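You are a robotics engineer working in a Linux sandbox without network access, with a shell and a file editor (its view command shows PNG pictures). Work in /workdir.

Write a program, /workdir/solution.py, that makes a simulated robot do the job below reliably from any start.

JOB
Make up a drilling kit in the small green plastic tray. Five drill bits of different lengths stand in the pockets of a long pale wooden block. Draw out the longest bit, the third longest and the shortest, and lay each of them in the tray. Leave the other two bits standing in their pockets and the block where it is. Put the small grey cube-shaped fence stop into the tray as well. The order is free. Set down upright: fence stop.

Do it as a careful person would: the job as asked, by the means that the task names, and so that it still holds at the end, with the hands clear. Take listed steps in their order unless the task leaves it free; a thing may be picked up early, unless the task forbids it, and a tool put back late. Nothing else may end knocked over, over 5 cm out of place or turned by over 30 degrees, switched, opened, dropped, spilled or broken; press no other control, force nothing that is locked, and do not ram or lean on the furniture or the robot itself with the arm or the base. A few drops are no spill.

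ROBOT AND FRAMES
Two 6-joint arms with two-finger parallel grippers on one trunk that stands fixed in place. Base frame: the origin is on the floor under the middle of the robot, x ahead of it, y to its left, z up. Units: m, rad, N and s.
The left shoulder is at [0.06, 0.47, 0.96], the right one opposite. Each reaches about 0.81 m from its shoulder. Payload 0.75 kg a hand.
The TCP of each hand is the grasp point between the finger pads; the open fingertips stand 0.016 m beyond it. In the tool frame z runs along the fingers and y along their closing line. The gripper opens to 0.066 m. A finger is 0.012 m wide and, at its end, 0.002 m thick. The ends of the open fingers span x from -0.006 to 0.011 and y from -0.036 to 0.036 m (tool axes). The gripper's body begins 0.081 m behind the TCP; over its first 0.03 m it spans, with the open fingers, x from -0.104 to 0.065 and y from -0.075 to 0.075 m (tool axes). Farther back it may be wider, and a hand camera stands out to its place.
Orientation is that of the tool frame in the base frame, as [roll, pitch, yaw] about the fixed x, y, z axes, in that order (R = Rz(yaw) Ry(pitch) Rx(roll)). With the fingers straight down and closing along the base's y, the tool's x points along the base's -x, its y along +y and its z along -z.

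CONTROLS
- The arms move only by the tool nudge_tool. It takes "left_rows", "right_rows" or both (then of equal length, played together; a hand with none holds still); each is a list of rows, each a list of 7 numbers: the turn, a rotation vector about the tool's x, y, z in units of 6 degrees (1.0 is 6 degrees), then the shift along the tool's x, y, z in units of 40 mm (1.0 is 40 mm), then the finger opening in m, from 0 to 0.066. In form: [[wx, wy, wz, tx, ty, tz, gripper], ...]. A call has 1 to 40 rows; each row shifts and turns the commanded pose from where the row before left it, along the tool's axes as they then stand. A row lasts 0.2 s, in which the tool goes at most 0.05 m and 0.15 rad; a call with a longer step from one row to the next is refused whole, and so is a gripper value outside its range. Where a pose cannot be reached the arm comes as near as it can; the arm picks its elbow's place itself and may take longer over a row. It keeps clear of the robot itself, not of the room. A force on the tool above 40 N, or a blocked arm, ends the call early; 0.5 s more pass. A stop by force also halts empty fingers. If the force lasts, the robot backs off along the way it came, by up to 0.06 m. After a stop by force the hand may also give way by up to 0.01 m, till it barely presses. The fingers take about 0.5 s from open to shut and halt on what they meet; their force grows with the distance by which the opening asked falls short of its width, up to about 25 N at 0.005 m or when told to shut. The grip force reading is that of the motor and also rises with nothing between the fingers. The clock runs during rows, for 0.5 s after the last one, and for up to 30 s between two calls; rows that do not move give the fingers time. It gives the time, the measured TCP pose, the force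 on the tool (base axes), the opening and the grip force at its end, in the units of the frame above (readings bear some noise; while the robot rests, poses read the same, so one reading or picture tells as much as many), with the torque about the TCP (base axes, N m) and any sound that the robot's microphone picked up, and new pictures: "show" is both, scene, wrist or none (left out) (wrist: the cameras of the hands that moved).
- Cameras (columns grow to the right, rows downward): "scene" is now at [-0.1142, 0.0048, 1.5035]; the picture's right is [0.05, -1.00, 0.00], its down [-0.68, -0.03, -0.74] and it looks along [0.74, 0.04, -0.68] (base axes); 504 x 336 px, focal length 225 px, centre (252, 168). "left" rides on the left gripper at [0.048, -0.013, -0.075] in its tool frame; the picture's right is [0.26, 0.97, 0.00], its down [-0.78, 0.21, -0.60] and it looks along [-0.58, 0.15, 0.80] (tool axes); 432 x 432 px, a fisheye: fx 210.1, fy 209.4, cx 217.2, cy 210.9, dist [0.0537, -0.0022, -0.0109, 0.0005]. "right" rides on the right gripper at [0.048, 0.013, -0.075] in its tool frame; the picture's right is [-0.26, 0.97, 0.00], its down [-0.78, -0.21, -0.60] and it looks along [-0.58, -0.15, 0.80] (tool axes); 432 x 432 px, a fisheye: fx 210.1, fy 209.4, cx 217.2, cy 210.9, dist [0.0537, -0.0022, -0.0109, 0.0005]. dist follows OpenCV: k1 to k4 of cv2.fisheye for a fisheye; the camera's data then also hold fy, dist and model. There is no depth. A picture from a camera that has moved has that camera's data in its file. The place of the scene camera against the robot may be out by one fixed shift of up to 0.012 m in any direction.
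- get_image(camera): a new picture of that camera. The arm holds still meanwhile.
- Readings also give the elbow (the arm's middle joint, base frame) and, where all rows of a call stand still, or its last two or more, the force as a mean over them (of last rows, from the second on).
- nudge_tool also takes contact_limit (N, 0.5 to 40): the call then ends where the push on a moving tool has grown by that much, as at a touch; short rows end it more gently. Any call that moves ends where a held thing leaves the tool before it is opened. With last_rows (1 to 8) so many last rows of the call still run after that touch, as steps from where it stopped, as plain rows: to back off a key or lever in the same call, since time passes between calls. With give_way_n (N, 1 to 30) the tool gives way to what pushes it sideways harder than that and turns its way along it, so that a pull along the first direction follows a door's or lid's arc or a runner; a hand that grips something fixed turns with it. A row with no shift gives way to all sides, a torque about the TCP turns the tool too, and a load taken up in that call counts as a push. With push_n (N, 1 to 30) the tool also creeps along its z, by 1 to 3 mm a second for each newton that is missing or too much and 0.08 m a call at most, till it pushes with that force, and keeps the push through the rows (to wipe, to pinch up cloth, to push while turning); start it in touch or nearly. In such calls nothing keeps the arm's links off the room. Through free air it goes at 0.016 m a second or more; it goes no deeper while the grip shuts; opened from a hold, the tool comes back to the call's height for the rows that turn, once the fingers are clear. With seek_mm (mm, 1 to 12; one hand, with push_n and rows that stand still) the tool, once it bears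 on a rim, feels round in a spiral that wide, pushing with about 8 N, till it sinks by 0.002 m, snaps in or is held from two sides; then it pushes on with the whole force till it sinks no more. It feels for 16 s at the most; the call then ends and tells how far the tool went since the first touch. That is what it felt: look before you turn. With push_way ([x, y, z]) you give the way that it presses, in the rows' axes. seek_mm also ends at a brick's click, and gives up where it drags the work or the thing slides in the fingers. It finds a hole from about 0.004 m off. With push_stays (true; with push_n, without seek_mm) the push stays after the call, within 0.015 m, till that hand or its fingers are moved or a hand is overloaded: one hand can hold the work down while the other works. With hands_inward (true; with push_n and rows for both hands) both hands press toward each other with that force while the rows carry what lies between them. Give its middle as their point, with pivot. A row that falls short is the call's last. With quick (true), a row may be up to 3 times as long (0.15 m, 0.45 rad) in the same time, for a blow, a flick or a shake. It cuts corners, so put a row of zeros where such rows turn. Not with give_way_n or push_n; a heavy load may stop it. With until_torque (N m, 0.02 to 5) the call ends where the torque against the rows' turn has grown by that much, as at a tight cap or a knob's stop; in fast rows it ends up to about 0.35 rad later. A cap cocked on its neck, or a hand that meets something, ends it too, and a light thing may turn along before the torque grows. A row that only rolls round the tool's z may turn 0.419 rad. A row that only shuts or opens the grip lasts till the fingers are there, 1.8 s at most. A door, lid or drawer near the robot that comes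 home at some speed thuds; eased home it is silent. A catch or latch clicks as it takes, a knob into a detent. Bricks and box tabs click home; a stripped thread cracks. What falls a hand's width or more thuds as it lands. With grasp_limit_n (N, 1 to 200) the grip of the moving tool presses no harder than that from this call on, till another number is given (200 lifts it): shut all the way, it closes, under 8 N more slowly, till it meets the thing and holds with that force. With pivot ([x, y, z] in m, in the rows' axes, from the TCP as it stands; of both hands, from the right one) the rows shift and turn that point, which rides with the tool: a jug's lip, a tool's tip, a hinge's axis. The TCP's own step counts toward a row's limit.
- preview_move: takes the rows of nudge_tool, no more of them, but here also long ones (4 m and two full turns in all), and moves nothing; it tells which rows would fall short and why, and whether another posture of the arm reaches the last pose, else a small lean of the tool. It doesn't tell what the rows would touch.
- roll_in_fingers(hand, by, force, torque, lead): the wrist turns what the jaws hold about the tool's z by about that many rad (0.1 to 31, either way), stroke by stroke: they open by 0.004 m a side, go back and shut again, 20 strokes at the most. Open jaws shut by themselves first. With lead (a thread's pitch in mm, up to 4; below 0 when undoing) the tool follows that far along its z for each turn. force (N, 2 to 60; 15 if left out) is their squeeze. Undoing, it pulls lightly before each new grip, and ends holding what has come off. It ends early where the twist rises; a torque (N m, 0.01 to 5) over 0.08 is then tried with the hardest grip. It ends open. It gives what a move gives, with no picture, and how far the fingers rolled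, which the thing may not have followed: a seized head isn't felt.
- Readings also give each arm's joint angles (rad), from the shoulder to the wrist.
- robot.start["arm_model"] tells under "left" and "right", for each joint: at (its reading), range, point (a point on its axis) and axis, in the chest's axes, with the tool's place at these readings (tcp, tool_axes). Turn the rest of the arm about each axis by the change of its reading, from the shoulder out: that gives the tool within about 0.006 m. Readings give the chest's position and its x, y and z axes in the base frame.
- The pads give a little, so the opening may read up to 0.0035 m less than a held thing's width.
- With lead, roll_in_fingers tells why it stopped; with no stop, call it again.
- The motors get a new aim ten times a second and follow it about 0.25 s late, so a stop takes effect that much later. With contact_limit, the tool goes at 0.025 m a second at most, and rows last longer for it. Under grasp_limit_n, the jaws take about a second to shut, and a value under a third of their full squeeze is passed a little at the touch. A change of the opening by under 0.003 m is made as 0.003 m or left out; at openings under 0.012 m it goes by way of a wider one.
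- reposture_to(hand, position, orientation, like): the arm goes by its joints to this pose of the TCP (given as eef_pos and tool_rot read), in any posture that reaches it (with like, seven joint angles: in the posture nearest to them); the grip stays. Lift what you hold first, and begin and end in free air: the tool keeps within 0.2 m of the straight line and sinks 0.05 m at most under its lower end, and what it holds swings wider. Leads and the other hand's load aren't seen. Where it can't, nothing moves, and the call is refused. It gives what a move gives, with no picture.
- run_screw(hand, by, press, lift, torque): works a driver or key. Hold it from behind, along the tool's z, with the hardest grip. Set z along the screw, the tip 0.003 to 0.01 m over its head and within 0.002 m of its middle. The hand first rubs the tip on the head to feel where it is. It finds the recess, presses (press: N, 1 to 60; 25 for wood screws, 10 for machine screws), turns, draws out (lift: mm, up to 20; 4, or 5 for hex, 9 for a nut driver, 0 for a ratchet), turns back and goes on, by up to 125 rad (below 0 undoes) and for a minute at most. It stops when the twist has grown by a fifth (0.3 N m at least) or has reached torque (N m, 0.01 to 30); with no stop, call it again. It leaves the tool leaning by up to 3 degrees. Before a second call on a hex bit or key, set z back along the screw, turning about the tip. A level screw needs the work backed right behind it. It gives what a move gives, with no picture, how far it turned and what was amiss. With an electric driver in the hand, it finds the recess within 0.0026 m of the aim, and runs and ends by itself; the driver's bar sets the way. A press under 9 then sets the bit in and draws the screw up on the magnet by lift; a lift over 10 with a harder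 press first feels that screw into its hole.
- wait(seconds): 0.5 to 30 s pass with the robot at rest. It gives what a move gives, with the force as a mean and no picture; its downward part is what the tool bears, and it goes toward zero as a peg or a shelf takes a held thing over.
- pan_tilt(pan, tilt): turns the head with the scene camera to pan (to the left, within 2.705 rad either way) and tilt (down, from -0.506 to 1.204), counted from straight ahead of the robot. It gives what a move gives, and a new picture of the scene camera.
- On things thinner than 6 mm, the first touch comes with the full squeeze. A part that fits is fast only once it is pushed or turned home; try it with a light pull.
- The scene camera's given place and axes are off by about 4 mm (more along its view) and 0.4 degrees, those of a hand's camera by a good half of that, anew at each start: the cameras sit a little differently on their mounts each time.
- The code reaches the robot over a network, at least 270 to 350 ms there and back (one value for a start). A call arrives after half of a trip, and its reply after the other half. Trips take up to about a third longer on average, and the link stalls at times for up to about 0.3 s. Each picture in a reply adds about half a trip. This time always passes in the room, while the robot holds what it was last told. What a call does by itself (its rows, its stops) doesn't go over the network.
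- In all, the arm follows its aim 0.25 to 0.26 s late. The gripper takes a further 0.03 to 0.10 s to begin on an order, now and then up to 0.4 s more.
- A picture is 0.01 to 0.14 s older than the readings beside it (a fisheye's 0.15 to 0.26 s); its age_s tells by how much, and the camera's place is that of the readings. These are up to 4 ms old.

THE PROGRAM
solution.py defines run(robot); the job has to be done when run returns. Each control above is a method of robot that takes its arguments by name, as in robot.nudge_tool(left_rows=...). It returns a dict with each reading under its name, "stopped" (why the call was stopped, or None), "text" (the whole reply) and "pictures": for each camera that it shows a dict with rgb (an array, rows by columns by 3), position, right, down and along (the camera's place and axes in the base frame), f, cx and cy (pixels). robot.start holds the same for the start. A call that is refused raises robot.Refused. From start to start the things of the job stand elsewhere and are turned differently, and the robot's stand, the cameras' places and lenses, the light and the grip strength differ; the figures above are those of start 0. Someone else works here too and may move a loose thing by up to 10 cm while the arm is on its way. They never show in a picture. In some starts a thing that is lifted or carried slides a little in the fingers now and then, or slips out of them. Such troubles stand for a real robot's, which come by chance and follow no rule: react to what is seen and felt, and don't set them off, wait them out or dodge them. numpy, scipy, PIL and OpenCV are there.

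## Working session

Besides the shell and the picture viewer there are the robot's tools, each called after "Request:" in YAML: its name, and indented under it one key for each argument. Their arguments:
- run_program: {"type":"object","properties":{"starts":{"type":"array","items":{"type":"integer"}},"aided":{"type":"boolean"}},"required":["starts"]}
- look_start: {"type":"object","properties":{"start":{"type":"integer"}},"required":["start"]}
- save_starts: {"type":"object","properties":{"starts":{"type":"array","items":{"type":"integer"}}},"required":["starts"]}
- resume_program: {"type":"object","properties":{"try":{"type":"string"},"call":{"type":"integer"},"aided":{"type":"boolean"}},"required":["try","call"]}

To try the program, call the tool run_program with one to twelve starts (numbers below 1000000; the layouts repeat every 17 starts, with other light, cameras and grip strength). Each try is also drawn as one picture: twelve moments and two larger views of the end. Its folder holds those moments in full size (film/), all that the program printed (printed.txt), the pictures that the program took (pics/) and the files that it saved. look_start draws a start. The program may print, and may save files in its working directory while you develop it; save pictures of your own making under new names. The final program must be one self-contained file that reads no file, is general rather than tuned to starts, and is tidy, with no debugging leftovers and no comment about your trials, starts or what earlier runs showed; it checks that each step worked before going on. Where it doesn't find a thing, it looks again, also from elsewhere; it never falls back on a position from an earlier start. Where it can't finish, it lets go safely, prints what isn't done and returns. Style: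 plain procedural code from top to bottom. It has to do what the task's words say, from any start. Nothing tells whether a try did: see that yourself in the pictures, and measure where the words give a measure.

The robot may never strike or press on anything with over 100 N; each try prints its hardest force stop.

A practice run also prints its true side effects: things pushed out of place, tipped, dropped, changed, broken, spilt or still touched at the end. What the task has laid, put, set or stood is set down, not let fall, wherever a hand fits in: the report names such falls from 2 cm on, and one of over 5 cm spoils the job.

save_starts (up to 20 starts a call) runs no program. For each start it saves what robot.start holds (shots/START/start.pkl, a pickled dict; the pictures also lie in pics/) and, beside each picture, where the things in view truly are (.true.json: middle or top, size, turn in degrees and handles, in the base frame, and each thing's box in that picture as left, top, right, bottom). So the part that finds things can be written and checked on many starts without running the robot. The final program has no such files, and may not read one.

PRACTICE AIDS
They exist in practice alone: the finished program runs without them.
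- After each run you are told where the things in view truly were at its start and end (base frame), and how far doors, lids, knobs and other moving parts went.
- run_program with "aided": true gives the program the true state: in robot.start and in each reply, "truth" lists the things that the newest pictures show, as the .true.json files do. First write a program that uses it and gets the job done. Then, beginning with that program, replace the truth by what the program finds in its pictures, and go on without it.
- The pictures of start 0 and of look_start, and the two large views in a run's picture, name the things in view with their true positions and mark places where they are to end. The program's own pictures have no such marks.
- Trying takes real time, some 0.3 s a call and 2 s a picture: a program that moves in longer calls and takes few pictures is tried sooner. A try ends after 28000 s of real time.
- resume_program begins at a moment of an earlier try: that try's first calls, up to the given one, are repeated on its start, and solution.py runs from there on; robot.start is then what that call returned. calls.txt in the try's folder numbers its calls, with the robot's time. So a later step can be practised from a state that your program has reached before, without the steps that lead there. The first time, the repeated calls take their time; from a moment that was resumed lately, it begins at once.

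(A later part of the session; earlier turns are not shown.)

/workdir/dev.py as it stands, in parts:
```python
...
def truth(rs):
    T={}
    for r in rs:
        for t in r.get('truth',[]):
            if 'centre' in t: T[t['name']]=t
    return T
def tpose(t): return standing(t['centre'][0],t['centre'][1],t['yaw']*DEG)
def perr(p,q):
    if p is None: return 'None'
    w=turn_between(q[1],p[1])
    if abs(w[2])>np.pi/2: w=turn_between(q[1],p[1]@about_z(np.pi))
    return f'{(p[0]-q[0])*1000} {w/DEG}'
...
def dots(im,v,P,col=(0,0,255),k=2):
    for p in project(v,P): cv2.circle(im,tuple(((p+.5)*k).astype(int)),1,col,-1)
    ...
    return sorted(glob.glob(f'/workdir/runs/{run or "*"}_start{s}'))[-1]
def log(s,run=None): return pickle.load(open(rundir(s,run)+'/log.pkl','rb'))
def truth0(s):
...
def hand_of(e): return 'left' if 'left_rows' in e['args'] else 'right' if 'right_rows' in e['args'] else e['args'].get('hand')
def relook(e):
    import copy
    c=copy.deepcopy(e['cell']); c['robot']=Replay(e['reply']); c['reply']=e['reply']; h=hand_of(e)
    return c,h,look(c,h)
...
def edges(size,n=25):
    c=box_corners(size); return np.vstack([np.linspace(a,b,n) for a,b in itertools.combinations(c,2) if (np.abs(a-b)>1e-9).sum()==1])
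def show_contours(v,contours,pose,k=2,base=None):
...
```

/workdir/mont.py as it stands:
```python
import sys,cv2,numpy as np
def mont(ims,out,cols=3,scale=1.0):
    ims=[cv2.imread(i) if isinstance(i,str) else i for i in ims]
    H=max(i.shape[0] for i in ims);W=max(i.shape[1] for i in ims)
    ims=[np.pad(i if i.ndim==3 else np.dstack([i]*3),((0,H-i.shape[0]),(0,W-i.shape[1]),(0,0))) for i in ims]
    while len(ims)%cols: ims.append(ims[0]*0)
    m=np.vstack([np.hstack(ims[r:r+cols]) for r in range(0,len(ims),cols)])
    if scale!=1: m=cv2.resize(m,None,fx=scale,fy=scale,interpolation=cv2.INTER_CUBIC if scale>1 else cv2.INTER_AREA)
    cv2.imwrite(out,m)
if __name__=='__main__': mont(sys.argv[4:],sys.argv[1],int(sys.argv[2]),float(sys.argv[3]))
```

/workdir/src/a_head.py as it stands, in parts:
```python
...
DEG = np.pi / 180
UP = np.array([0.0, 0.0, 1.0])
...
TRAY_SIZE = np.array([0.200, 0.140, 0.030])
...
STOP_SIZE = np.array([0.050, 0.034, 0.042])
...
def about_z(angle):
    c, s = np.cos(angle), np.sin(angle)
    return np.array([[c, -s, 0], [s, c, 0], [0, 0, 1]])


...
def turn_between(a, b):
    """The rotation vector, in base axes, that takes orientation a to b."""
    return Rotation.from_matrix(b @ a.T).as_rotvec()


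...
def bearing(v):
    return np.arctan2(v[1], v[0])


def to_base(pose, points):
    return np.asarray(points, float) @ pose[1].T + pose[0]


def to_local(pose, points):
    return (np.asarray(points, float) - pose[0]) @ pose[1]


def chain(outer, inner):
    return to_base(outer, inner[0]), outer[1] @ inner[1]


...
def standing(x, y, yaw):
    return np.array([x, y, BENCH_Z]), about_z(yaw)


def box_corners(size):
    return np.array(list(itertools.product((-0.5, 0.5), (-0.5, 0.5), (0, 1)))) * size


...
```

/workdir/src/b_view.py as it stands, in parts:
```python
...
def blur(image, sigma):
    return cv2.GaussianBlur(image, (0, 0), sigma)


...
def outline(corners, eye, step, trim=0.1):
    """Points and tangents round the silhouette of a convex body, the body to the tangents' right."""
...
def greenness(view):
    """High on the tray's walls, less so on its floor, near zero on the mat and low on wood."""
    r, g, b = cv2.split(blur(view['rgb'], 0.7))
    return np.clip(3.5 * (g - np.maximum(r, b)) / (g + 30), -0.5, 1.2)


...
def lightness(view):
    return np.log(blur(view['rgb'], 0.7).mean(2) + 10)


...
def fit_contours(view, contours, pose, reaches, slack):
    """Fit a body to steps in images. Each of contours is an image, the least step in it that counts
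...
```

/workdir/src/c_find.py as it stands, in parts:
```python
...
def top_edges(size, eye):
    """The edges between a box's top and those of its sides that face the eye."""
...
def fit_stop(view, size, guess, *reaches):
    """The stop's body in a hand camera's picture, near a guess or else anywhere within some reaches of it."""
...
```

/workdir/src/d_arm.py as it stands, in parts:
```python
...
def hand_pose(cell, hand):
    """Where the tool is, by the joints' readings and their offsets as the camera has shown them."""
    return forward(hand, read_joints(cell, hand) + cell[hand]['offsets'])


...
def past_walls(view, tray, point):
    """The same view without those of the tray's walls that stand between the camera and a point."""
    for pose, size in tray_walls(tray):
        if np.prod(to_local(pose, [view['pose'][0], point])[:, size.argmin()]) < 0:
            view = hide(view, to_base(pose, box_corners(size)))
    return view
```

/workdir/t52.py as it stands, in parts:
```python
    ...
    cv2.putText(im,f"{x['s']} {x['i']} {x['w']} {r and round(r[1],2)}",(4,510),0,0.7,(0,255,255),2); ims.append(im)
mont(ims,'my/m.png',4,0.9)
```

```bash
cd /workdir && python3 show.py 132 8 35 | cut -c1-260; python3 - <<'E'
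from dev import *
for s in (132,131,133,134):
  L=log(s)
  last=None
  for i,e in enumerate(L,1):
    o=np.concatenate([e['cell'][h]['offsets'] for h in ('left','right')])/DEG
    if last is None or np.abs(o-last).max()>0.8: print(s,i,o[:6],o[6:],L[i-2]['where'][-3:]); last=o
E
```

```text
8 guesses:852>park>swing_to g66   
9 put_stop:1052>find_stop>guesses    
10 find_stop:986>find_tray>guesses    
11 look_at:883>go_over>swing_to g66   
12 look_at:883>go_over>travel g66  miss[-0.1  1.5  1.7] 
13 find_tray:892>look_at>set_gap g66   
14 find_tray:892>look_at>look g66  fit_tray[533.3 -59.7 861.1]-49,[ 3.  -2.1] level_by[538.8 -60.  861.4]-45,[0.3 0.1] (219, 0.96)
15 rise:747>move_to>travel g66  miss[-0.1 -0.1 -1.6] 
16 look_at:883>go_over>swing_to g66   
17 look_at:883>go_over>travel g66  miss[-0.9  0.1 -0.2] 
18 find_stop:987>look_at>set_gap g66   
19 find_stop:987>look_at>look g66  fit_stop[ 669.2 -148.   858.7]-34,[0. 0.] fit_tray[542.8 -60.4 857.7]-44,[1.  0.9] plan_stop_grip (166, 1.0)
20 pick_stop:1035>move_to>travel g66  miss[ 0.7 -0.7 -2.4] 
21 pick_stop:1035>move_to>travel g66  miss[ 0.7 -0.  -1.2] 
22 put_stop:1056>pick_stop>look g66  fit_stop[ 669.6 -154.3  862.8]-34,[0. 0.] (155, 0.93)
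23 pick_stop:1035>move_to>travel g66  miss[-0.4 -1.7 -7.3] 
24 pick_stop:1035>move_to>travel g66  miss[ 0.7 -1.4  1.5] 
25 pick_stop:1035>move_to>travel g66  miss[1.2 0.1 6.4] 
26 pick_stop:1035>move_to>travel g66  miss[0.  0.7 1. ] 
27 put_stop:1056>pick_stop>look g66  fit_stop[ 670.4 -153.9  862.8]-34,[0. 0.] (157, 0.95)
28 pick_stop:1042>move_to>travel g66  miss[ 1.4 -0.6  3.1] 
29 pick_stop:1042>move_to>travel g66  miss[-0.7  0.6 -0.5] 
30 pick_stop:1044>grasp>set_gap g49   
31 rise:747>move_to>travel g49  miss[ -1.3   0.6 -13.7] 
32 rise:747>move_to>travel g49  miss[-0.2  1.  -2. ] 
33 put_stop:1058>put_down>travel g49  miss[ 0.9 -0.8 -7. ] 
34 put_stop:1058>put_down>look g49  fit_tray[518.5 -54.2 866.4]-46,[4.4 4.8] level_by[521.9 -35.7 863.6]-44,[2.1 1.1] 
35 put_down:955>move_to>travel g49  miss[ 1.7 -0.8  7.8] 
132 1 [0. 0. 0. 0. 0. 0.] [0. 0. 0. 0. 0. 0.] ['park_both:1206', 'park:777', 'swing_to:667']
132 8 [ 0.  -0.2 -0.2 -0.3  0.1 -2. ] [0. 0. 0. 0. 0. 0.] ['rank_bits:1090', 'find_block:1077', 'look:785']
132 15 [ 0.  -0.2 -0.2 -0.3  0.1 -2. ] [-0.   0.2  0.2 -0.9 -1.1 -4.2] ['find_tray:892', 'look_at:886', 'look:785']
132 35 [ 0.  -0.2 -0.2 -0.3  0.1 -2. ] [ 0.   1.4  0.8 -3.2 -7.6 -1.2] ['put_stop:1058', 'put_down:945', 'look:785']
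132 71 [ 0.  -0.1 -0.2 -0.7 -0.9 -2.5] [ 0.   1.4  0.8 -3.2 -7.6 -1.2] ['draw_bit:1144', 'see_block:1099', 'look:785']
132 89 [ 0.  -0.3 -0.3 -0.8  0.1 -1.8] [ 0.   1.4  0.8 -3.2 -7.6 -1.2] ['find_tray:892', 'look_at:886', 'look:785']
132 98 [-0.   0.  -0.1 -1.4 -1.  -2. ] [ 0.   1.4  0.8 -3.2 -7.6 -1.2] ['draw_bit:1140', 'see_block:1099', 'look:785']
132 114 [-0.  -0.2 -0.3 -1.3 -0.5 -0.5] [ 0.   1.4  0.8 -3.2 -7.6 -1.2] ['put_bit:1172', 'put_down:945', 'look:785']
132 134 [-0.   0.   0.  -1.9 -0.7 -1.5] [ 0.   1.4  0.8 -3.2 -7.6 -1.2] ['draw_bit:1140', 'see_block:1099', 'look:785']
132 160 [-0.  -0.2 -0.2 -1.7 -0.2 -0.2] [ 0.   1.4  0.8 -3.2 -7.6 -1.2] ['find_tray:892', 'look_at:886', 'look:785']
131 1 [0. 0. 0. 0. 0. 0.] [0. 0. 0. 0. 0. 0.] ['park_both:1206', 'park:777', 'swing_to:667']
131 8 [ 0.  -0.1 -0.1 -0.3 -0.  -2.3] [0. 0. 0. 0. 0. 0.] ['rank_bits:1090', 'find_block:1077', 'look:785']
131 15 [ 0.  -0.1 -0.1 -0.3 -0.  -2.3] [0.  0.1 0.3 0.3 0.2 1.5] ['find_tray:892', 'look_at:886', 'look:785']
131 28 [ 0.  -0.1 -0.1 -0.3 -0.  -2.3] [ 0.  -0.   0.1  0.2  0.4  0.3] ['put_stop:1058', 'put_down:945', 'look:785']
131 44 [ 0.  -0.2 -0.2 -0.7  1.  -4.3] [ 0.  -0.   0.1  0.2  0.4  0.3] ['find_tray:892', 'look_at:886', 'look:785']
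131 52 [ 0.  -0.1  0.  -0.5  0.7 -3.3] [ 0.  -0.   0.1  0.2  0.4  0.3] ['draw_bit:1140', 'see_block:1099', 'look:785']
131 65 [ 0.  -0.3 -0.  -1.6  2.2 -4. ] [ 0.  -0.   0.1  0.2  0.4  0.3] ['put_bit:1172', 'put_down:945', 'look:785']
131 82 [ 0.  -0.3 -0.2 -1.4  1.2 -2.9] [ 0.  -0.   0.1  0.2  0.4  0.3] ['put_bit:1163', 'find_block:1077', 'look:785']
131 89 [ 0.  -0.2 -0.1 -1.4  0.3 -2.5] [ 0.  -0.   0.1  0.2  0.4  0.3] ['draw_bit:1144', 'see_block:1099', 'look:785']
131 99 [ 0.  -0.3  0.  -2.5  1.8 -3.1] [ 0.  -0.   0.1  0.2  0.4  0.3] ['put_bit:1172', 'put_down:945', 'look:785']
131 108 [ 0.  -0.4 -0.1 -2.2  1.5 -1.9] [ 0.  -0.   0.1  0.2  0.4  0.3] ['find_tray:892', 'look_at:886', 'look:785']
131 116 [ 0.  -0.3 -0.1 -2.3  0.5 -1.5] [ 0.  -0.   0.1  0.2  0.4  0.3] ['draw_bit:1140', 'see_block:1099', 'look:785']
131 124 [ 0.  -0.1  0.  -2.5 -0.3 -1.5] [ 0.  -0.   0.1  0.2  0.4  0.3] ['draw_bit:1144', 'see_block:1099', 'look:785']
131 130 [ 0.  -0.2  0.  -2.8  0.8 -1.7] [ 0.  -0.   0.1  0.2  0.4  0.3] ['put_bit:1172', 'put_down:945', 'look:785']
131 147 [ 0.  -0.3 -0.1 -2.7  0.6 -0.9] [ 0.  -0.   0.1  0.2  0.4  0.3] ['persist:1198', 'find_block:1077', 'look:785']
133 1 [0. 0. 0. 0. 0. 0.] [0. 0. 0. 0. 0. 0.] ['park_both:1206', 'park:777', 'swing_to:667']
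133 8 [ 0.  -0.  -0.  -0.2  0.2 -1.5] [0. 0. 0. 0. 0. 0.] ['rank_bits:1090', 'find_block:1077', 'look:785']
133 15 [ 0.  -0.  -0.  -0.2  0.2 -1.5] [ 0.  -0.1 -0.2  0.9 -2.   3.9] ['find_tray:892', 'look_at:886', 'look:785']
133 28 [ 0.  -0.  -0.  -0.2  0.2 -1.5] [ 0.  -0.1 -0.3  1.1 -2.   4.7] ['put_stop:1058', 'put_down:945', 'look:785']
133 44 [ 0.  -0.3 -0.2 -0.3  1.4 -2.3] [ 0.  -0.1 -0.3  1.1 -2.   4.7] ['find_tray:892', 'look_at:886', 'look:785']
133 69 [ 0.  -0.4 -0.1 -0.8  2.6 -2.5] [ 0.  -0.1 -0.3  1.1 -2.   4.7] ['put_bit:1172', 'put_down:945', 'look:785']
133 83 [ 0.  -0.3 -0.1 -0.7  1.7 -1.8] [ 0.  -0.1 -0.3  1.1 -2.   4.7] ['put_bit:1163', 'find_block:1077', 'look:785']
133 114 [ 0.  -0.3 -0.1 -1.1  1.8 -1. ] [ 0.  -0.1 -0.3  1.1 -2.   4.7] ['put_bit:1163', 'find_block:1077', 'look:785']
133 119 [ 0.  -0.1  0.1 -1.5  0.9 -0.8] [ 0.  -0.1 -0.3  1.1 -2.   4.7] ['draw_bit:1144', 'see_block:1099', 'look:785']
133 129 [ 0.  -0.4 -0.2 -1.9  2.  -1.1] [ 0.  -0.1 -0.3  1.1 -2.   4.7] ['put_bit:1172', 'put_down:945', 'look:785']
133 144 [ 0.  -0.3 -0.1 -1.8  1.8 -0.1] [ 0.  -0.1 -0.3  1.1 -2.   4.7] ['persist:1198', 'find_block:1077', 'look:785']
134 1 [0. 0. 0. 0. 0. 0.] [0. 0. 0. 0. 0. 0.] ['park_both:1206', 'park:777', 'swing_to:667']
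134 8 [ 0.   0.2  0.3  0.6 -0.5  4.7] [0. 0. 0. 0. 0. 0.] ['rank_bits:1090', 'find_block:1077', 'look:785']
134 15 [ 0.   0.2  0.3  0.6 -0.5  4.7] [ 0.   0.  -0.1  0.5 -1.4  2.4] ['find_tray:892', 'look_at:886', 'look:785']
134 46 [ 0.  -0.1 -0.1  1.1 -0.5  7.7] [ 0.   0.  -0.   0.6 -1.3  2.8] ['find_tray:892', 'look_at:886', 'look:785']
134 54 [ 0.   0.2  0.3  0.8 -1.5  7.6] [ 0.   0.  -0.   0.6 -1.3  2.8] ['draw_bit:1140', 'see_block:1099', 'look:785']
134 66 [ 0.  -0.2 -0.1  0.6 -0.5  8.2] [ 0.   0.  -0.   0.6 -1.3  2.8] ['put_bit:1172', 'put_down:945', 'look:785']
134 87 [-0.   0.1  0.3 -0.  -1.5  8.1] [ 0.   0.  -0.   0.6 -1.3  2.8] ['draw_bit:1144', 'see_block:1099', 'look:785']
134 95 [-0.  -0.2  0.   0.1 -0.4  8.9] [ 0.   0.  -0.   0.6 -1.3  2.8] ['put_bit:1172', 'put_down:945', 'look:785']
134 124 [-0.  -0.2  0.3  0.1  0.7  9.3] [ 0.   0.  -0.   0.6 -1.3  2.8] ['put_bit:1172', 'put_down:945', 'look:785']
134 141 [-0.  -0.1  0.5 -0.2 -0.6  9.2] [ 0.   0.  -0.   0.6 -1.3  2.8] ['persist:1198', 'find_block:1077', 'look:785']
```

```bash
cd /workdir && cat > t53.py <<'E'
from dev import *
ims=[]
for d in sorted(glob.glob('runs/012_start*')):
    s=int(d.split('start')[1]); L=pickle.load(open(d+'/log.pkl','rb'))
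    for i,e in enumerate(L,1):
        N={n[0]:n[1] for n in e['notes']}
        if 'fit_tray' in N and 'put_down' in e['where'][-2]:
            c,h,v=relook(e)
            contours = [(greenness(v), 0.12, tray_contour), (lightness(v), 0.06, tray_seam)]
            p,good=fit_contours(v, contours, c['tray'], (16, 10, 6, 3, 2), [0.01, 0.01, 0.005, 2 * DEG, 2 * DEG, 5 * DEG])
            print(s,i,h[0],perr(p,c['tray']),good.sum(),round(good.mean(),2))
            if np.linalg.norm(p[0]-c['tray'][0])>0.012 or np.linalg.norm(turn_between(p[1],c['tray'][1]))>3*DEG:
                im=show_contours(v,contours,p,2); dots(im,v,to_base(c['tray'],edges(TRAY_SIZE)),(255,0,255)); cv2.putText(im,f'{s} {i}',(4,850),0,1,(0,255,255),2); ims.append(im)
mont(ims,'my/m.png',3,0.7)
E
python3 t53.py
```

```text
131 27 r [-6.  -2.2 -1.6] [1.  0.3 1.1] 86 1.0
131 64 l [-3.1 -3.1  2.3] [-0.5 -1.7 -0.8] 156 0.9
131 98 l [-1.9 -6.7  4.9] [-1.1 -2.  -0.9] 201 0.89
131 129 l [-2.8 -6.5  2. ] [-1.  -1.  -0.3] 203 0.93
132 34 r [-24.4   6.2   8.7] [-4.   3.3 -1.9] 76 0.89
132 77 l [-0.1 -0.2 -2. ] [-0.7 -0.2  0.4] 186 0.99
132 113 l [-1.1 -2.7 -1.8] [-1.1  0.3 -0.1] 223 1.0
132 148 l [-2.8 -1.8 -4.9] [ 0.3  0.5 -0.1] 222 0.97
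133 27 r [-2.1 -1.6 -1.5] [ 0.  -0.4 -0.4] 76 0.96
133 68 l [-2.1 -0.9  0.5] [-0.5 -1.3 -0. ] 152 0.92
133 99 l [ 0.4 -1.5 -0.4] [-0.8 -1.  -0.4] 198 0.93
133 128 l [-0.8 -3.6 -1.5] [-0.6 -1.1  0.1] 206 0.91
134 27 r [-2.2 -1.5  0.1] [ 0.4 -0.5 -0. ] 101 0.98
134 65 l [-1.1  3.9 -4. ] [-0.5 -0.1  0.6] 160 0.87
134 94 l [ 0.7  3.3 -4.2] [-0.6  0.3  1. ] 188 0.9
134 123 l [ 2.6  1.  -0.6] [-1.5 -0.4  1.1] 155 0.88
135 86 l [-1.7 -2.5  0.4] [-0.8 -1.2 -0.3] 169 1.0
135 120 l [-0.7 -2.2  2.2] [-0.9 -0.8 -0.4] 220 0.98
135 153 l [-0.5 -3.8  1.4] [-0.9 -0.8 -0.2] 223 0.98
136 34 r [0.2 3.  3.4] [ 1.3 -0.6  1.1] 97 0.97
136 81 l [-0.4  1.7 -2. ] [-0.2 -0.3  0.9] 131 0.85
136 115 l [ 2.2  1.1 -3. ] [-0.1  0.6  0.6] 168 0.82
136 155 l [ 1.9  3.  -5.2] [1.3 0.2 0.9] 193 0.91
137 29 r [-9.9  7.2 -1.4] [ 0.5 -1.4 -0.3] 79 0.93
137 66 l [ 1.7 -1.7 -0.8] [-0.8 -0.8  0.5] 153 0.94
137 95 l [-1.1  3.4 -0.6] [-0.2  0.4  1. ] 211 0.97
137 123 l [0.7 0.9 3.5] [-1.1 -0.4  0.4] 156 0.96
139 28 r [ 2.1 -2.8 -6.6] [ 0.3 -1.3 -1.3] 70 0.82
139 67 l [ -1.7 -10.3   2.9] [-2.6 -1.9 -1.2] 144 0.84
139 102 l [ -1.7 -12.5   2.6] [-3.2 -1.  -1.3] 185 0.83
139 130 l [-1.5 -7.4  0.1] [-1.8 -0.4 -0.6] 169 0.9
140 490 l [ 1.3 -5.3 -1.2] [-1.  -1.7  0. ] 149 0.94
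140 522 l [ 1.9 -3.5 -2.8] [-0.5 -0.2  0. ] 182 0.87
140 551 l [-0.6 -3.8 -4.2] [-0.2  0.5  0. ] 201 0.9
141 28 r [-0.6 -2.7 -2.7] [-0.7 -0.5 -1.1] 82 0.96
141 65 l [ 0.9 -2.1 -0.9] [-0.9 -1.1  0.4] 142 0.91
141 93 l [ 0.6 -4.3 -0.3] [-1.4 -0.5  0.5] 199 0.92
141 125 l [ 0.  -4.7 -2.8] [-0.7 -0.6  0.4] 203 0.91
144 34 r [-3.3  2.2  1.5] [ 1.  -0.5  1.5] 81 0.98
144 74 l [ 0.9 -2.4 -2.9] [-1.2 -1.3  0.7] 136 0.86
144 104 l [ 3.3 -5.7 -3.1] [-1.6 -0.2  0.5] 197 0.9
144 182 l [ 1.8 -8.4 -3.3] [-1.8 -0.6  0.4] 202 0.91
146 27 r [-2.3 -0.8  1.1] [ 0.4 -0.8  0.1] 76 0.99
146 66 l [-0.7  2.  -0.9] [-0.2 -0.6  0.8] 146 0.88
146 94 l [ 0.7  1.3 -1.9] [-0.3 -0.2  0. ] 196 0.91
146 126 l [-0.2 -2.5 -1.5] [-0.1 -0.4  0.2] 210 0.93
```

View /workdir/my/m.png

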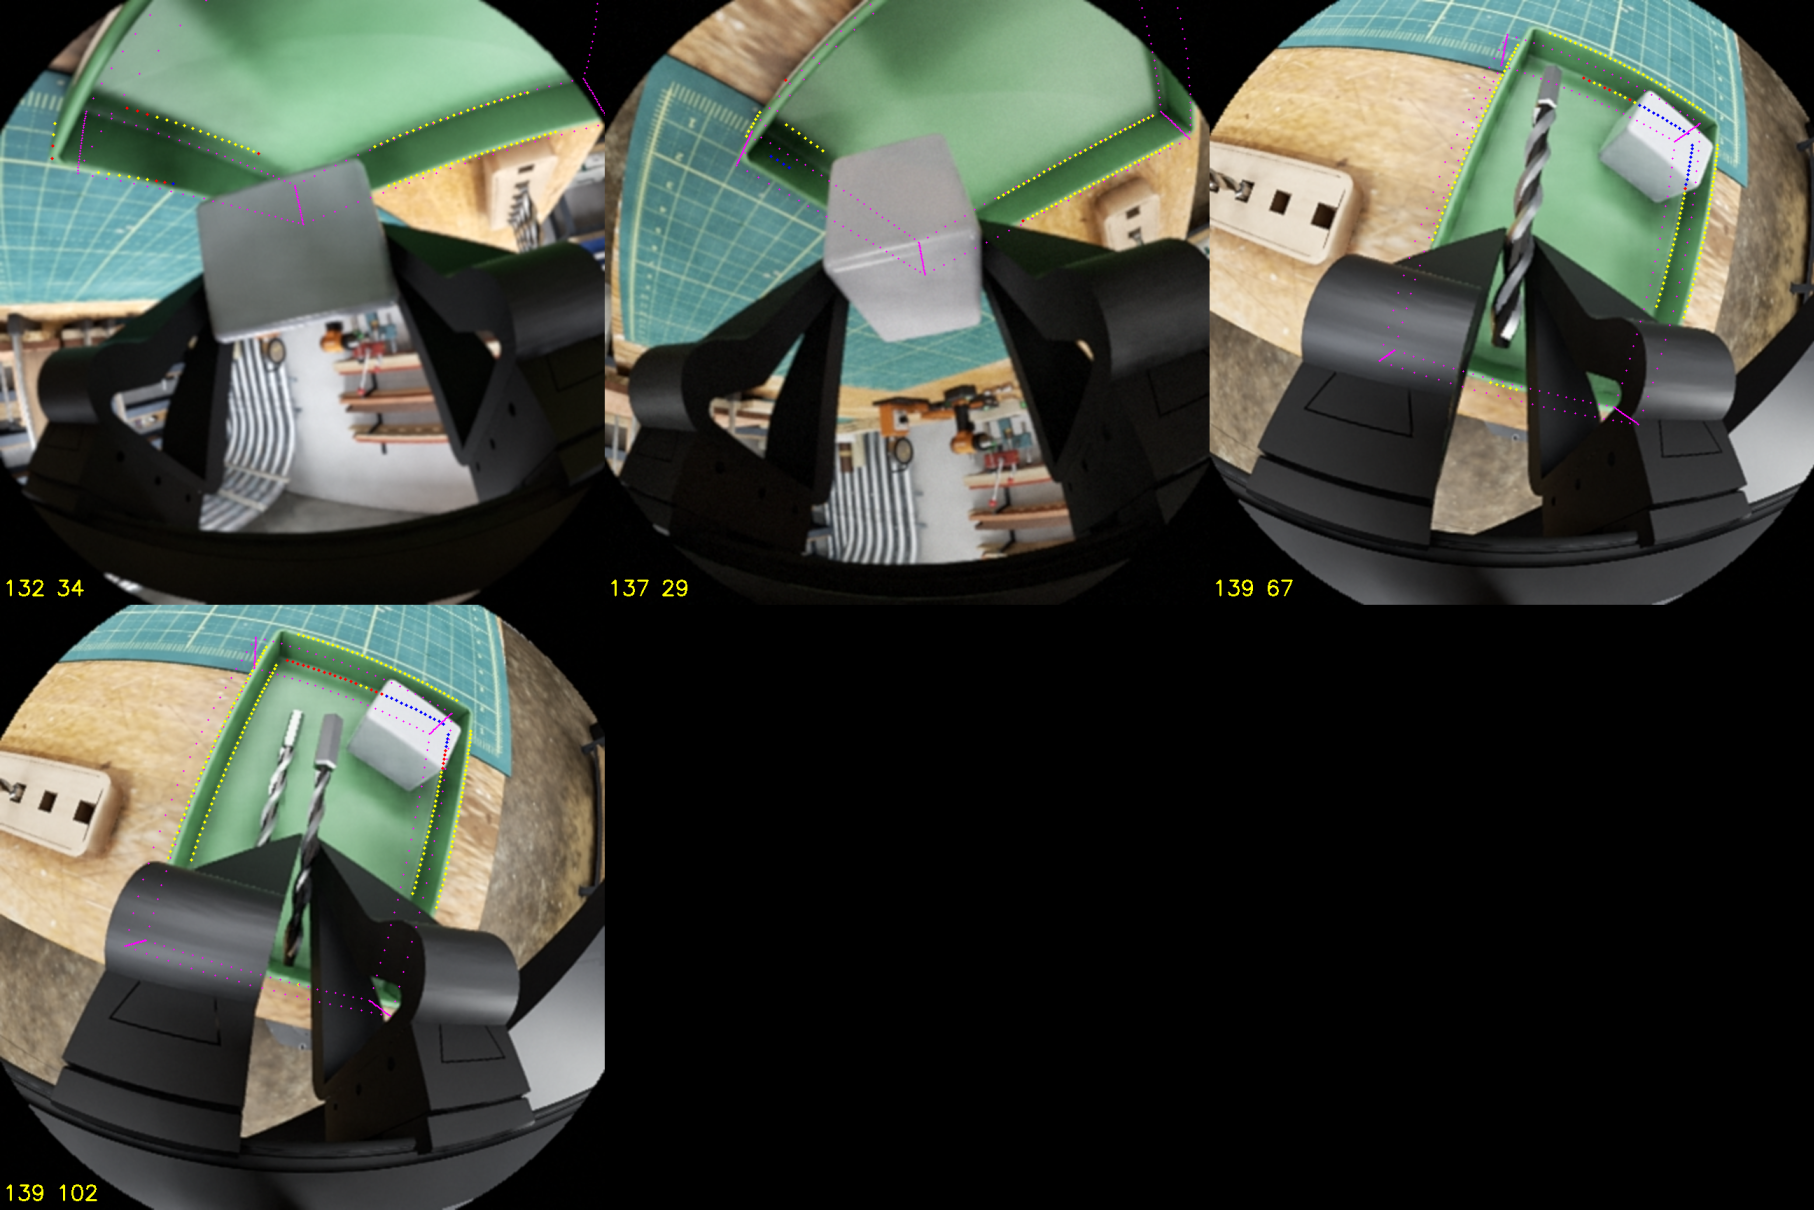

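```bash
cd /workdir && cat > t54.py <<'E'
from dev import *
R={}
for d in sorted(glob.glob('runs/012_start*')+glob.glob('runs/008_start*')):
    s=int(d.split('start')[1]); L=pickle.load(open(d+'/log.pkl','rb'))
    for i,e in enumerate(L,1):
        N={n[0]:n[1] for n in e['notes']}
        if 'fit_tray' in N and any('put_down' in w for w in e['where'][-2:]):
            c,h,v=relook(e); ld=c[h]['load']
            if not ld: continue
            T=truth([x['reply'] for x in L[:i]]); isstop=ld['size'][2]>0.03
            if isstop: name='fence stop'
            else: name=min((n for n in T if 'bit' in n and 'mm' in n),key=lambda n:np.linalg.norm(np.array(T[n]['centre'])-hand_pose(c,h)[0]))
            tc=np.array(T['kit tray']['centre']); ty=about_z(T['kit tray']['yaw']*DEG)
            if ty[:,0]@c['tray'][1][:,0]<0: ty=ty@about_z(np.pi)
            true=to_local((tc-0.015*UP,ty),T[name]['centre'])
            contours = [(greenness(v), 0.12, tray_contour), (lightness(v), 0.06, tray_seam)]
            mid=to_base(chain(hand_pose(c,h),ld['held']),UP*ld['size']/2*isstop)
            for k,sl in enumerate([None,[0.01, 0.01, 0.005, 2 * DEG, 2 * DEG, 5 * DEG],[0.004,0.004,0.002,0.8*DEG,0.8*DEG,1.5*DEG],[0.002,0.002,0.001,0.4*DEG,0.4*DEG,0.7*DEG],[0.004,0.004,0.001,0.2*DEG,0.2*DEG,0.7*DEG]]):
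                p,good=(c['tray'],np.ones(1)) if sl is None else fit_contours(v, contours, c['tray'], (16, 10, 6, 3, 2), sl)
                R.setdefault((isstop,k),[]).append([*(to_local(p,mid)-true)*1000,good.mean()*100,s,i])
for k,a in sorted(R.items()):
    a=np.array(a); print(k,len(a),'mean',a[:,:4].mean(0),'sd',a[:,:3].std(0),'max',np.abs(a[:,:3]-a[:,:3].mean(0)).max(0),'min good',a[:,3].min(), a[np.abs(a[:,:3]-a[:,:3].mean(0)).argmax(0),4])
E
python3 t54.py
```

```text
(np.False_, 0) 69 mean [  1.1  -2.1  -2.3 100. ] sd [3.  3.1 2.4] max [10.5  9.4  6.2] min good 100.0 [144. 122. 122.]
(np.False_, 1) 69 mean [-0.7 -0.2 -0.8 90.1] sd [2.4 0.7 1.2] max [13.4  2.4  2.5] min good 75.11737089201877 [122. 129. 131.]
(np.False_, 2) 69 mean [-1.1  0.  -1.  90. ] sd [2.4 0.7 1.3] max [12.1  2.5  2.6] min good 72.42990654205607 [122. 129. 119.]
(np.False_, 3) 69 mean [-1.4  0.2 -1.4 88.2] sd [2.6 0.9 1.3] max [10.3  2.8  3. ] min good 58.620689655172406 [144. 129. 144.]
(np.False_, 4) 69 mean [-2.4  0.2 -1.4 88.5] sd [3.3 1.  1.3] max [12.5  3.3  3.3] min good 66.28571428571428 [122. 129. 144.]
(np.True_, 0) 20 mean [  0.1  -2.8  -1.2 100. ] sd [4.  3.8 2.2] max [13.5  9.7  4. ] min good 100.0 [130. 132. 131.]
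(np.True_, 1) 20 mean [ 3.3  1.  -0.7 95.6] sd [5.6 2.8 3.1] max [19.8  7.7  9.5] min good 82.35294117647058 [132. 121. 132.]
(np.True_, 2) 20 mean [ 2.2  0.2 -0.8 95.9] sd [2.1 2.6 2.3] max [4.9 8.  4.5] min good 71.76470588235294 [128. 121. 128.]
(np.True_, 3) 20 mean [ 2.  -0.2 -0.9 95.3] sd [2.2 2.9 2.1] max [4.9 8.5 4.5] min good 66.29213483146067 [128. 121. 128.]
(np.True_, 4) 20 mean [ 2.6 -0.1 -1.3 96.7] sd [2.3 3.  2.1] max [5.5 9.  4.1] min good 90.9090909090909 [128. 121. 120.]
```

```bash
cd /workdir && cat > t55.py <<'E'
from dev import *
import dev
V=pickle.load(open('my/stopviews.pkl','rb'))
D=[]
for x in V:
    v,g=x['v'],x['guess']
    if x['T'] is None or x['s']==122 and x['i']>30: continue
    T=tpose(x['T']); T=(T[0]*[1,1,0]+(x['T']['centre'][2]-0.021)*UP,T[1])
    if g is None: g=standing(*((x['old'] or T)[0][:2]+[0.008,-0.005]),0)
    v2=past_walls(v,x['tray'],g[0])
    r=fit_stop(v2,STOP_SIZE,g,0.04,0.12) if x['w']=='find' else fit_stop(v2,STOP_SIZE,g)
    if r and abs(np.sin(bearing(r[0][1][:,0])-bearing(T[1][:,0])))<0.2 and abs(r[0][0][2]-T[0][2])<0.013: D.append((x,v2,r[0],T))
print(len(D))
def top2(size,eye,drop,out):
    p,t=top_edges(size+[2*out,2*out,-drop],eye); return p,t
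for drop,shrink,lo in itertools.product((0,0.001,0.002),(0,0.001),(-1.2,-2)):
    G=[];Z=[]
    for x,v,p,T in D:
        r, g, b = cv2.split(blur(v['rgb'], 0.7)); gr=np.clip((2 * (b - g) - np.maximum(g - r, 2 * (r - g))) / 60, lo, 0.3)
        c=[(gr,0.08,lambda eye: outline(box_corners(STOP_SIZE-shrink)+shrink/2*UP,eye,0.0015)),(lightness(v),0.03,lambda eye: top2(STOP_SIZE,eye,drop,0))]
        q,good=fit_contours(v,c,p,(5,3,2),[0.015,0.015,0.01,DEG,DEG,15*DEG]); G.append(good.mean()); Z.append((q[0][2]-T[0][2])*1000)
    it=np.array([T[0][2]>0.8645 for x,v,p,T in D]); G=np.array(G); Z=np.array(Z)
    print(drop,shrink,lo,f'mat good {G[~it].mean():.3f} min {G[~it].min():.2f} z {Z[~it].mean():.1f} {Z[~it].std():.1f} | tray good {G[it].mean():.3f} min {G[it].min():.2f} z {Z[it].mean():.1f} {Z[it].std():.1f}')
pickle.dump(D,open('my/stopD.pkl','wb'))
E
python3 t55.py
```

```text
107
0 0 -1.2 mat good 0.919 min 0.75 z -2.2 3.0 | tray good 0.879 min 0.75 z -5.9 2.5
0 0 -2 mat good 0.920 min 0.75 z -2.1 3.0 | tray good 0.906 min 0.82 z -2.1 2.4
0 0.001 -1.2 mat good 0.915 min 0.74 z 0.6 3.3 | tray good 0.884 min 0.77 z -2.7 2.5
0 0.001 -2 mat good 0.916 min 0.74 z 0.7 3.3 | tray good 0.909 min 0.80 z 1.0 2.6
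0.001 0 -1.2 mat good 0.939 min 0.77 z -2.1 3.0 | tray good 0.892 min 0.78 z -6.1 2.4
0.001 0 -2 mat good 0.940 min 0.77 z -2.1 3.0 | tray good 0.912 min 0.83 z -2.4 2.3
0.001 0.001 -1.2 mat good 0.935 min 0.76 z 0.7 3.2 | tray good 0.895 min 0.78 z -2.8 2.3
0.001 0.001 -2 mat good 0.935 min 0.76 z 0.8 3.2 | tray good 0.918 min 0.83 z 0.9 2.4
0.002 0 -1.2 mat good 0.945 min 0.76 z -2.2 3.1 | tray good 0.904 min 0.78 z -6.4 2.3
0.002 0 -2 mat good 0.945 min 0.76 z -2.1 3.1 | tray good 0.919 min 0.83 z -2.6 2.3
0.002 0.001 -1.2 mat good 0.936 min 0.72 z 0.7 3.3 | tray good 0.907 min 0.79 z -3.0 2.3
0.002 0.001 -2 mat good 0.936 min 0.72 z 0.8 3.3 | tray good 0.923 min 0.83 z 0.6 2.4
```

```bash
cd /workdir && python3 - <<'E'
from dev import *
L=log(102)
for i,e in enumerate(L,1):
    if not 20<i<60: continue
    T=truth([e['reply']]).get('fence stop'); h=hand_of(e)
    if h: print(i,e['where'][-3:],round(e['reply']['time'],1),'gap',e['reply'][h+'_finger_gap'],np.array(e['reply'][h+'_eef_pos'])*1000,T and (np.array(T['centre'])*1000,T['yaw'],{k:v for k,v in T.items() if k not in('centre','yaw','name','size','box')}),e['reply']['stopped'])
print(L[25]['reply']['text'][:900])
E
cat runs/007_start102/printed.txt; ls runs/007_start102
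```

```text
21 ['put_stop:986', 'pick_stop:966', 'look:748'] 39.8 gap 0.066 [ 691.3 -209.   937. ] (array([ 711., -198.,  884.]), 57.0, {'tilt': 0, 'foot_top_z': [0.863, 0.905]}) None
22 ['pick_stop:972', 'move_to:696', 'travel:689'] 43.2 gap 0.066 [ 705.3 -191.7  889.6] (array([ 711., -198.,  884.]), 57.0, {'tilt': 0, 'foot_top_z': [0.863, 0.905]}) None
23 ['pick_stop:974', 'grasp:900', 'set_gap:724'] 44.9 gap 0.041 [ 705.8 -191.5  890. ] (array([ 708., -196.,  884.]), 57.0, {'tilt': 0, 'foot_top_z': [0.863, 0.905]}) None
24 ['pick_stop:975', 'rise:711', 'travel:689'] 47.1 gap 0.041 [ 705.4 -191.4  932.7] (array([ 707., -195.,  927.]), 58.0, {'tilt': 1, 'foot_top_z': [0.906, 0.949]}) None
25 ['put_stop:988', 'put_down:883', 'travel:689'] 50.7 gap 0.0 [ 612.3 -174.8  947.6] (array([ 666., -171.,  884.]), 60.0, {'tilt': 0, 'foot_top_z': [0.863, 0.905]}) stopped in row 7 (right hand): the held thing left the tool; the commanded pose is now the measured one
26 ['go_over:730', 'rise:711', 'travel:689'] 54.0 gap 0.0 [ 613.4 -177.6 1062.3] (array([ 666., -171.,  884.]), 60.0, {'tilt': 0, 'foot_top_z': [0.863, 0.905]}) None
27 ['look_at:830', 'go_over:731', 'swing_to:632'] 55.8 gap 0.0 [ 376.3 -155.7 1042.3] (array([ 666., -171.,  884.]), 60.0, {'tilt': 0, 'foot_top_z': [0.863, 0.905]}) None
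28 ['look_at:830', 'go_over:732', 'travel:689'] 57.7 gap 0.0 [ 372.3 -156.   993.9] (array([ 666., -171.,  884.]), 60.0, {'tilt': 0, 'foot_top_z': [0.863, 0.905]}) None
29 ['find_stop:921', 'look_at:831', 'set_gap:724'] 60.0 gap 0.066 [ 372.1 -156.1  993.4] (array([ 666., -171.,  884.]), 60.0, {'tilt': 0, 'foot_top_z': [0.863, 0.905]}) None
30 ['find_stop:921', 'look_at:832', 'look:748'] 61.1 gap 0.066 [ 372.2 -156.1  993.1] (array([ 666., -171.,  884.]), 60.0, {'tilt': 0, 'foot_top_z': [0.863, 0.905]}) None
31 ['park:739', 'rise:711', 'travel:689'] 64.6 gap 0.066 [ 372.  -156.1 1058.9] (array([ 666., -171.,  884.]), 60.0, {'tilt': 0, 'foot_top_z': [0.863, 0.905]}) None
32 ['guesses:814', 'park:740', 'swing_to:632'] 67.1 gap 0.066 [ 247.1 -550.2 1115.4] (array([ 666., -171.,  884.]), 60.0, {'tilt': 0, 'foot_top_z': [0.863, 0.905]}) None
34 ['look_at:830', 'go_over:731', 'swing_to:632'] 71.0 gap 0.066 [ 607.2 -213.3 1046. ] (array([ 666., -171.,  884.]), 60.0, {'tilt': 0, 'foot_top_z': [0.863, 0.905]}) None
35 ['look_at:830', 'go_over:732', 'travel:689'] 73.0 gap 0.066 [ 611.  -211.   989.8] (array([ 666., -171.,  884.]), 60.0, {'tilt': 0, 'foot_top_z': [0.863, 0.905]}) None
36 ['find_stop:921', 'look_at:831', 'set_gap:724'] 74.5 gap 0.066 [ 611.  -211.   989.3] (array([ 666., -171.,  884.]), 60.0, {'tilt': 0, 'foot_top_z': [0.863, 0.905]}) None
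37 ['find_stop:921', 'look_at:832', 'look:748'] 75.7 gap 0.066 [ 610.9 -211.   988.9] (array([ 666., -171.,  884.]), 60.0, {'tilt': 0, 'foot_top_z': [0.863, 0.905]}) None
38 ['pick_stop:965', 'move_to:696', 'travel:689'] 79.9 gap 0.066 [ 655.4 -183.2  942.1] (array([ 666., -171.,  884.]), 60.0, {'tilt': 0, 'foot_top_z': [0.863, 0.905]}) None
39 ['put_stop:986', 'pick_stop:966', 'look:748'] 80.9 gap 0.066 [ 655.6 -183.3  942.2] (array([ 666., -171.,  884.]), 60.0, {'tilt': 0, 'foot_top_z': [0.863, 0.905]}) None
40 ['pick_stop:965', 'move_to:696', 'travel:689'] 83.1 gap 0.066 [ 653.3 -184.1  938.1] (array([ 666., -171.,  884.]), 60.0, {'tilt': 0, 'foot_top_z': [0.863, 0.905]}) None
41 ['pick_stop:965', 'move_to:696', 'travel:689'] 84.6 gap 0.066 [ 651.  -183.2  937.7] (array([ 666., -171.,  884.]), 60.0, {'tilt': 0, 'foot_top_z': [0.863, 0.905]}) None
42 ['pick_stop:965', 'move_to:696', 'travel:689'] 86.1 gap 0.066 [ 651.7 -182.9  942.2] (array([ 666., -171.,  884.]), 60.0, {'tilt': 0, 'foot_top_z': [0.863, 0.905]}) None
43 ['put_stop:986', 'pick_stop:966', 'look:748'] 87.1 gap 0.066 [ 651.5 -182.7  942.9] (array([ 666., -171.,  884.]), 60.0, {'tilt': 0, 'foot_top_z': [0.863, 0.905]}) None
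44 ['pick_stop:972', 'move_to:696', 'travel:689'] 90.7 gap 0.066 [ 662.  -164.9  893.9] (array([ 666., -171.,  884.]), 60.0, {'tilt': 0, 'foot_top_z': [0.863, 0.905]}) None
45 ['pick_stop:972', 'move_to:696', 'travel:689'] 92.2 gap 0.066 [ 661.9 -162.9  887.4] (array([ 666., -171.,  884.]), 60.0, {'tilt': 0, 'foot_top_z': [0.863, 0.905]}) None
46 ['pick_stop:974', 'grasp:900', 'set_gap:724'] 93.9 gap 0.0406 [ 663.  -163.8  887.5] (array([ 663., -170.,  884.]), 60.0, {'tilt': 0, 'foot_top_z': [0.863, 0.905]}) None
47 ['pick_stop:975', 'rise:711', 'travel:689'] 96.3 gap 0.0406 [ 661.8 -165.2  923.6] (array([ 660., -171.,  920.]), 61.0, {'tilt': 2, 'foot_top_z': [0.898, 0.942]}) None
48 ['put_stop:988', 'put_down:883', 'travel:689'] 102.5 gap 0.0406 [ 448.5 -155.1  947.4] (array([ 444., -156.,  943.]), 33.0, {'tilt': 2, 'foot_top_z': [0.921, 0.965]}) None
49 ['put_stop:988', 'put_down:884', 'look:748'] 103.5 gap 0.0406 [ 448.3 -155.1  947.4] (array([ 444., -156.,  943.]), 33.0, {'tilt': 2, 'foot_top_z': [0.921, 0.965]}) None
50 ['put_down:888', 'move_to:696', 'travel:689'] 106.8 gap 0.0406 [ 443.2 -150.3  903.4] (array([ 439., -152.,  898.]), 34.0, {'tilt': 1, 'foot_top_z': [0.877, 0.92]}) None
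51 ['put_down:888', 'move_to:696', 'travel:689'] 108.2 gap 0.0406 [ 445.4 -149.6  901.8] (array([ 442., -151.,  897.]), 34.0, {'tilt': 1, 'foot_top_z': [0.875, 0.918]}) None
52 ['put_down:892', 'touch_down:717', 'travel:689'] 110.2 gap 0.0406 [ 445.8 -149.8  895.5] (array([ 442., -151.,  890.]), 34.0, {'tilt': 1, 'foot_top_z': [0.869, 0.911]}) None
53 ['put_down:893', 'release:909', 'set_gap:724'] 112.2 gap 0.0507 [ 445.5 -150.2  894.8] (array([ 442., -151.,  887.]), 34.0, {'tilt': 1, 'foot_top_z': [0.866, 0.909]}) None
54 ['put_down:894', 'rise:711', 'travel:689'] 114.8 gap 0.0507 [ 445.1 -150.2  964.7] (array([ 442., -151.,  887.]), 34.0, {'tilt': 1, 'foot_top_z': [0.866, 0.909]}) None
55 ['go_over:730', 'rise:711', 'travel:689'] 117.3 gap 0.0507 [ 444.7 -151.3 1059.4] (array([ 442., -151.,  887.]), 34.0, {'tilt': 1, 'foot_top_z': [0.866, 0.909]}) None
56 ['look_at:830', 'go_over:731', 'swing_to:632'] 118.6 gap 0.0507 [ 384.3 -199.3 1046.9] (array([ 442., -151.,  887.]), 34.0, {'tilt': 1, 'foot_top_z': [0.866, 0.909]}) None
57 ['look_at:830', 'go_over:732', 'travel:689'] 120.5 gap 0.0507 [ 378.9 -203.8  996.3] (array([ 442., -151.,  887.]), 34.0, {'tilt': 1, 'foot_top_z': [0.866, 0.909]}) None
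58 ['find_stop:921', 'look_at:831', 'set_gap:724'] 123.0 gap 0.0656 [ 379. -204.  996.] (array([ 442., -151.,  887.]), 34.0, {'tilt': 1, 'foot_top_z': [0.866, 0.909]}) None
59 ['find_stop:921', 'look_at:832', 'look:748'] 124.2 gap 0.0656 [ 379.1 -204.   996.1] (array([ 442., -151.,  887.]), 34.0, {'tilt': 1, 'foot_top_z': [0.866, 0.909]}) None
time: 54.0
left_eef_pos: [0.2506, 0.55, 1.1165]
left_tool_rot: [-3.137, 0.161, -3.142]
left_ft_force: [1.9, 0.7, 3.0]
left_wrist_torque: [-0.07, 0.16, 0.01]
left_finger_gap: 0.066
left_finger_force: 0.0
left_joint angles: [-0.473, -0.576, 0.0, 1.913, 0.079, 1.665, -0.461]
left_elbow: [-0.0409, 0.418, 1.244]
right_eef_pos: [0.6134, -0.1776, 1.0623]
right_tool_rot: [-3.12, 0.902, -2.077]
right_ft_force: [2.1, 0.6, -7.7]
right_wrist_torque: [0.19, -0.18, -0.18]
right_finger_gap: 0.0
right_finger_force: 13.5
right_joint angles: [0.319, 0.515, 0.0, 1.075, 0.705, 0.925, -0.988]
right_elbow: [0.249, -0.4071, 1.1921]
right joints allow a turn about the tool's z of: [4.014, -1.92]
chest position: [0.0, 0.0002, 0.96]
chest axes: [[1.0, 0.0, 0.0], [0.0, 1.0, 0.0], [0.0, 0.0, 1.0]]
head pan, tilt: [0.0, 0.75]
call 25 STOPPED stopped in row 7 (right hand): the held thing left the tool; the commanded pose is now the measured one ['persist:1113', 'put_stop:988', 'put_down:883', 'travel:689']
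Trying again: the right arm was stopped (stopped in row 7 (right hand): the held thing left the tool; the commanded pose is now the measured one).
The kit is made up.
calls 157 pictures 36
calls.txt
film
film.png
log.pkl
pics
printed.txt
solution.py
```

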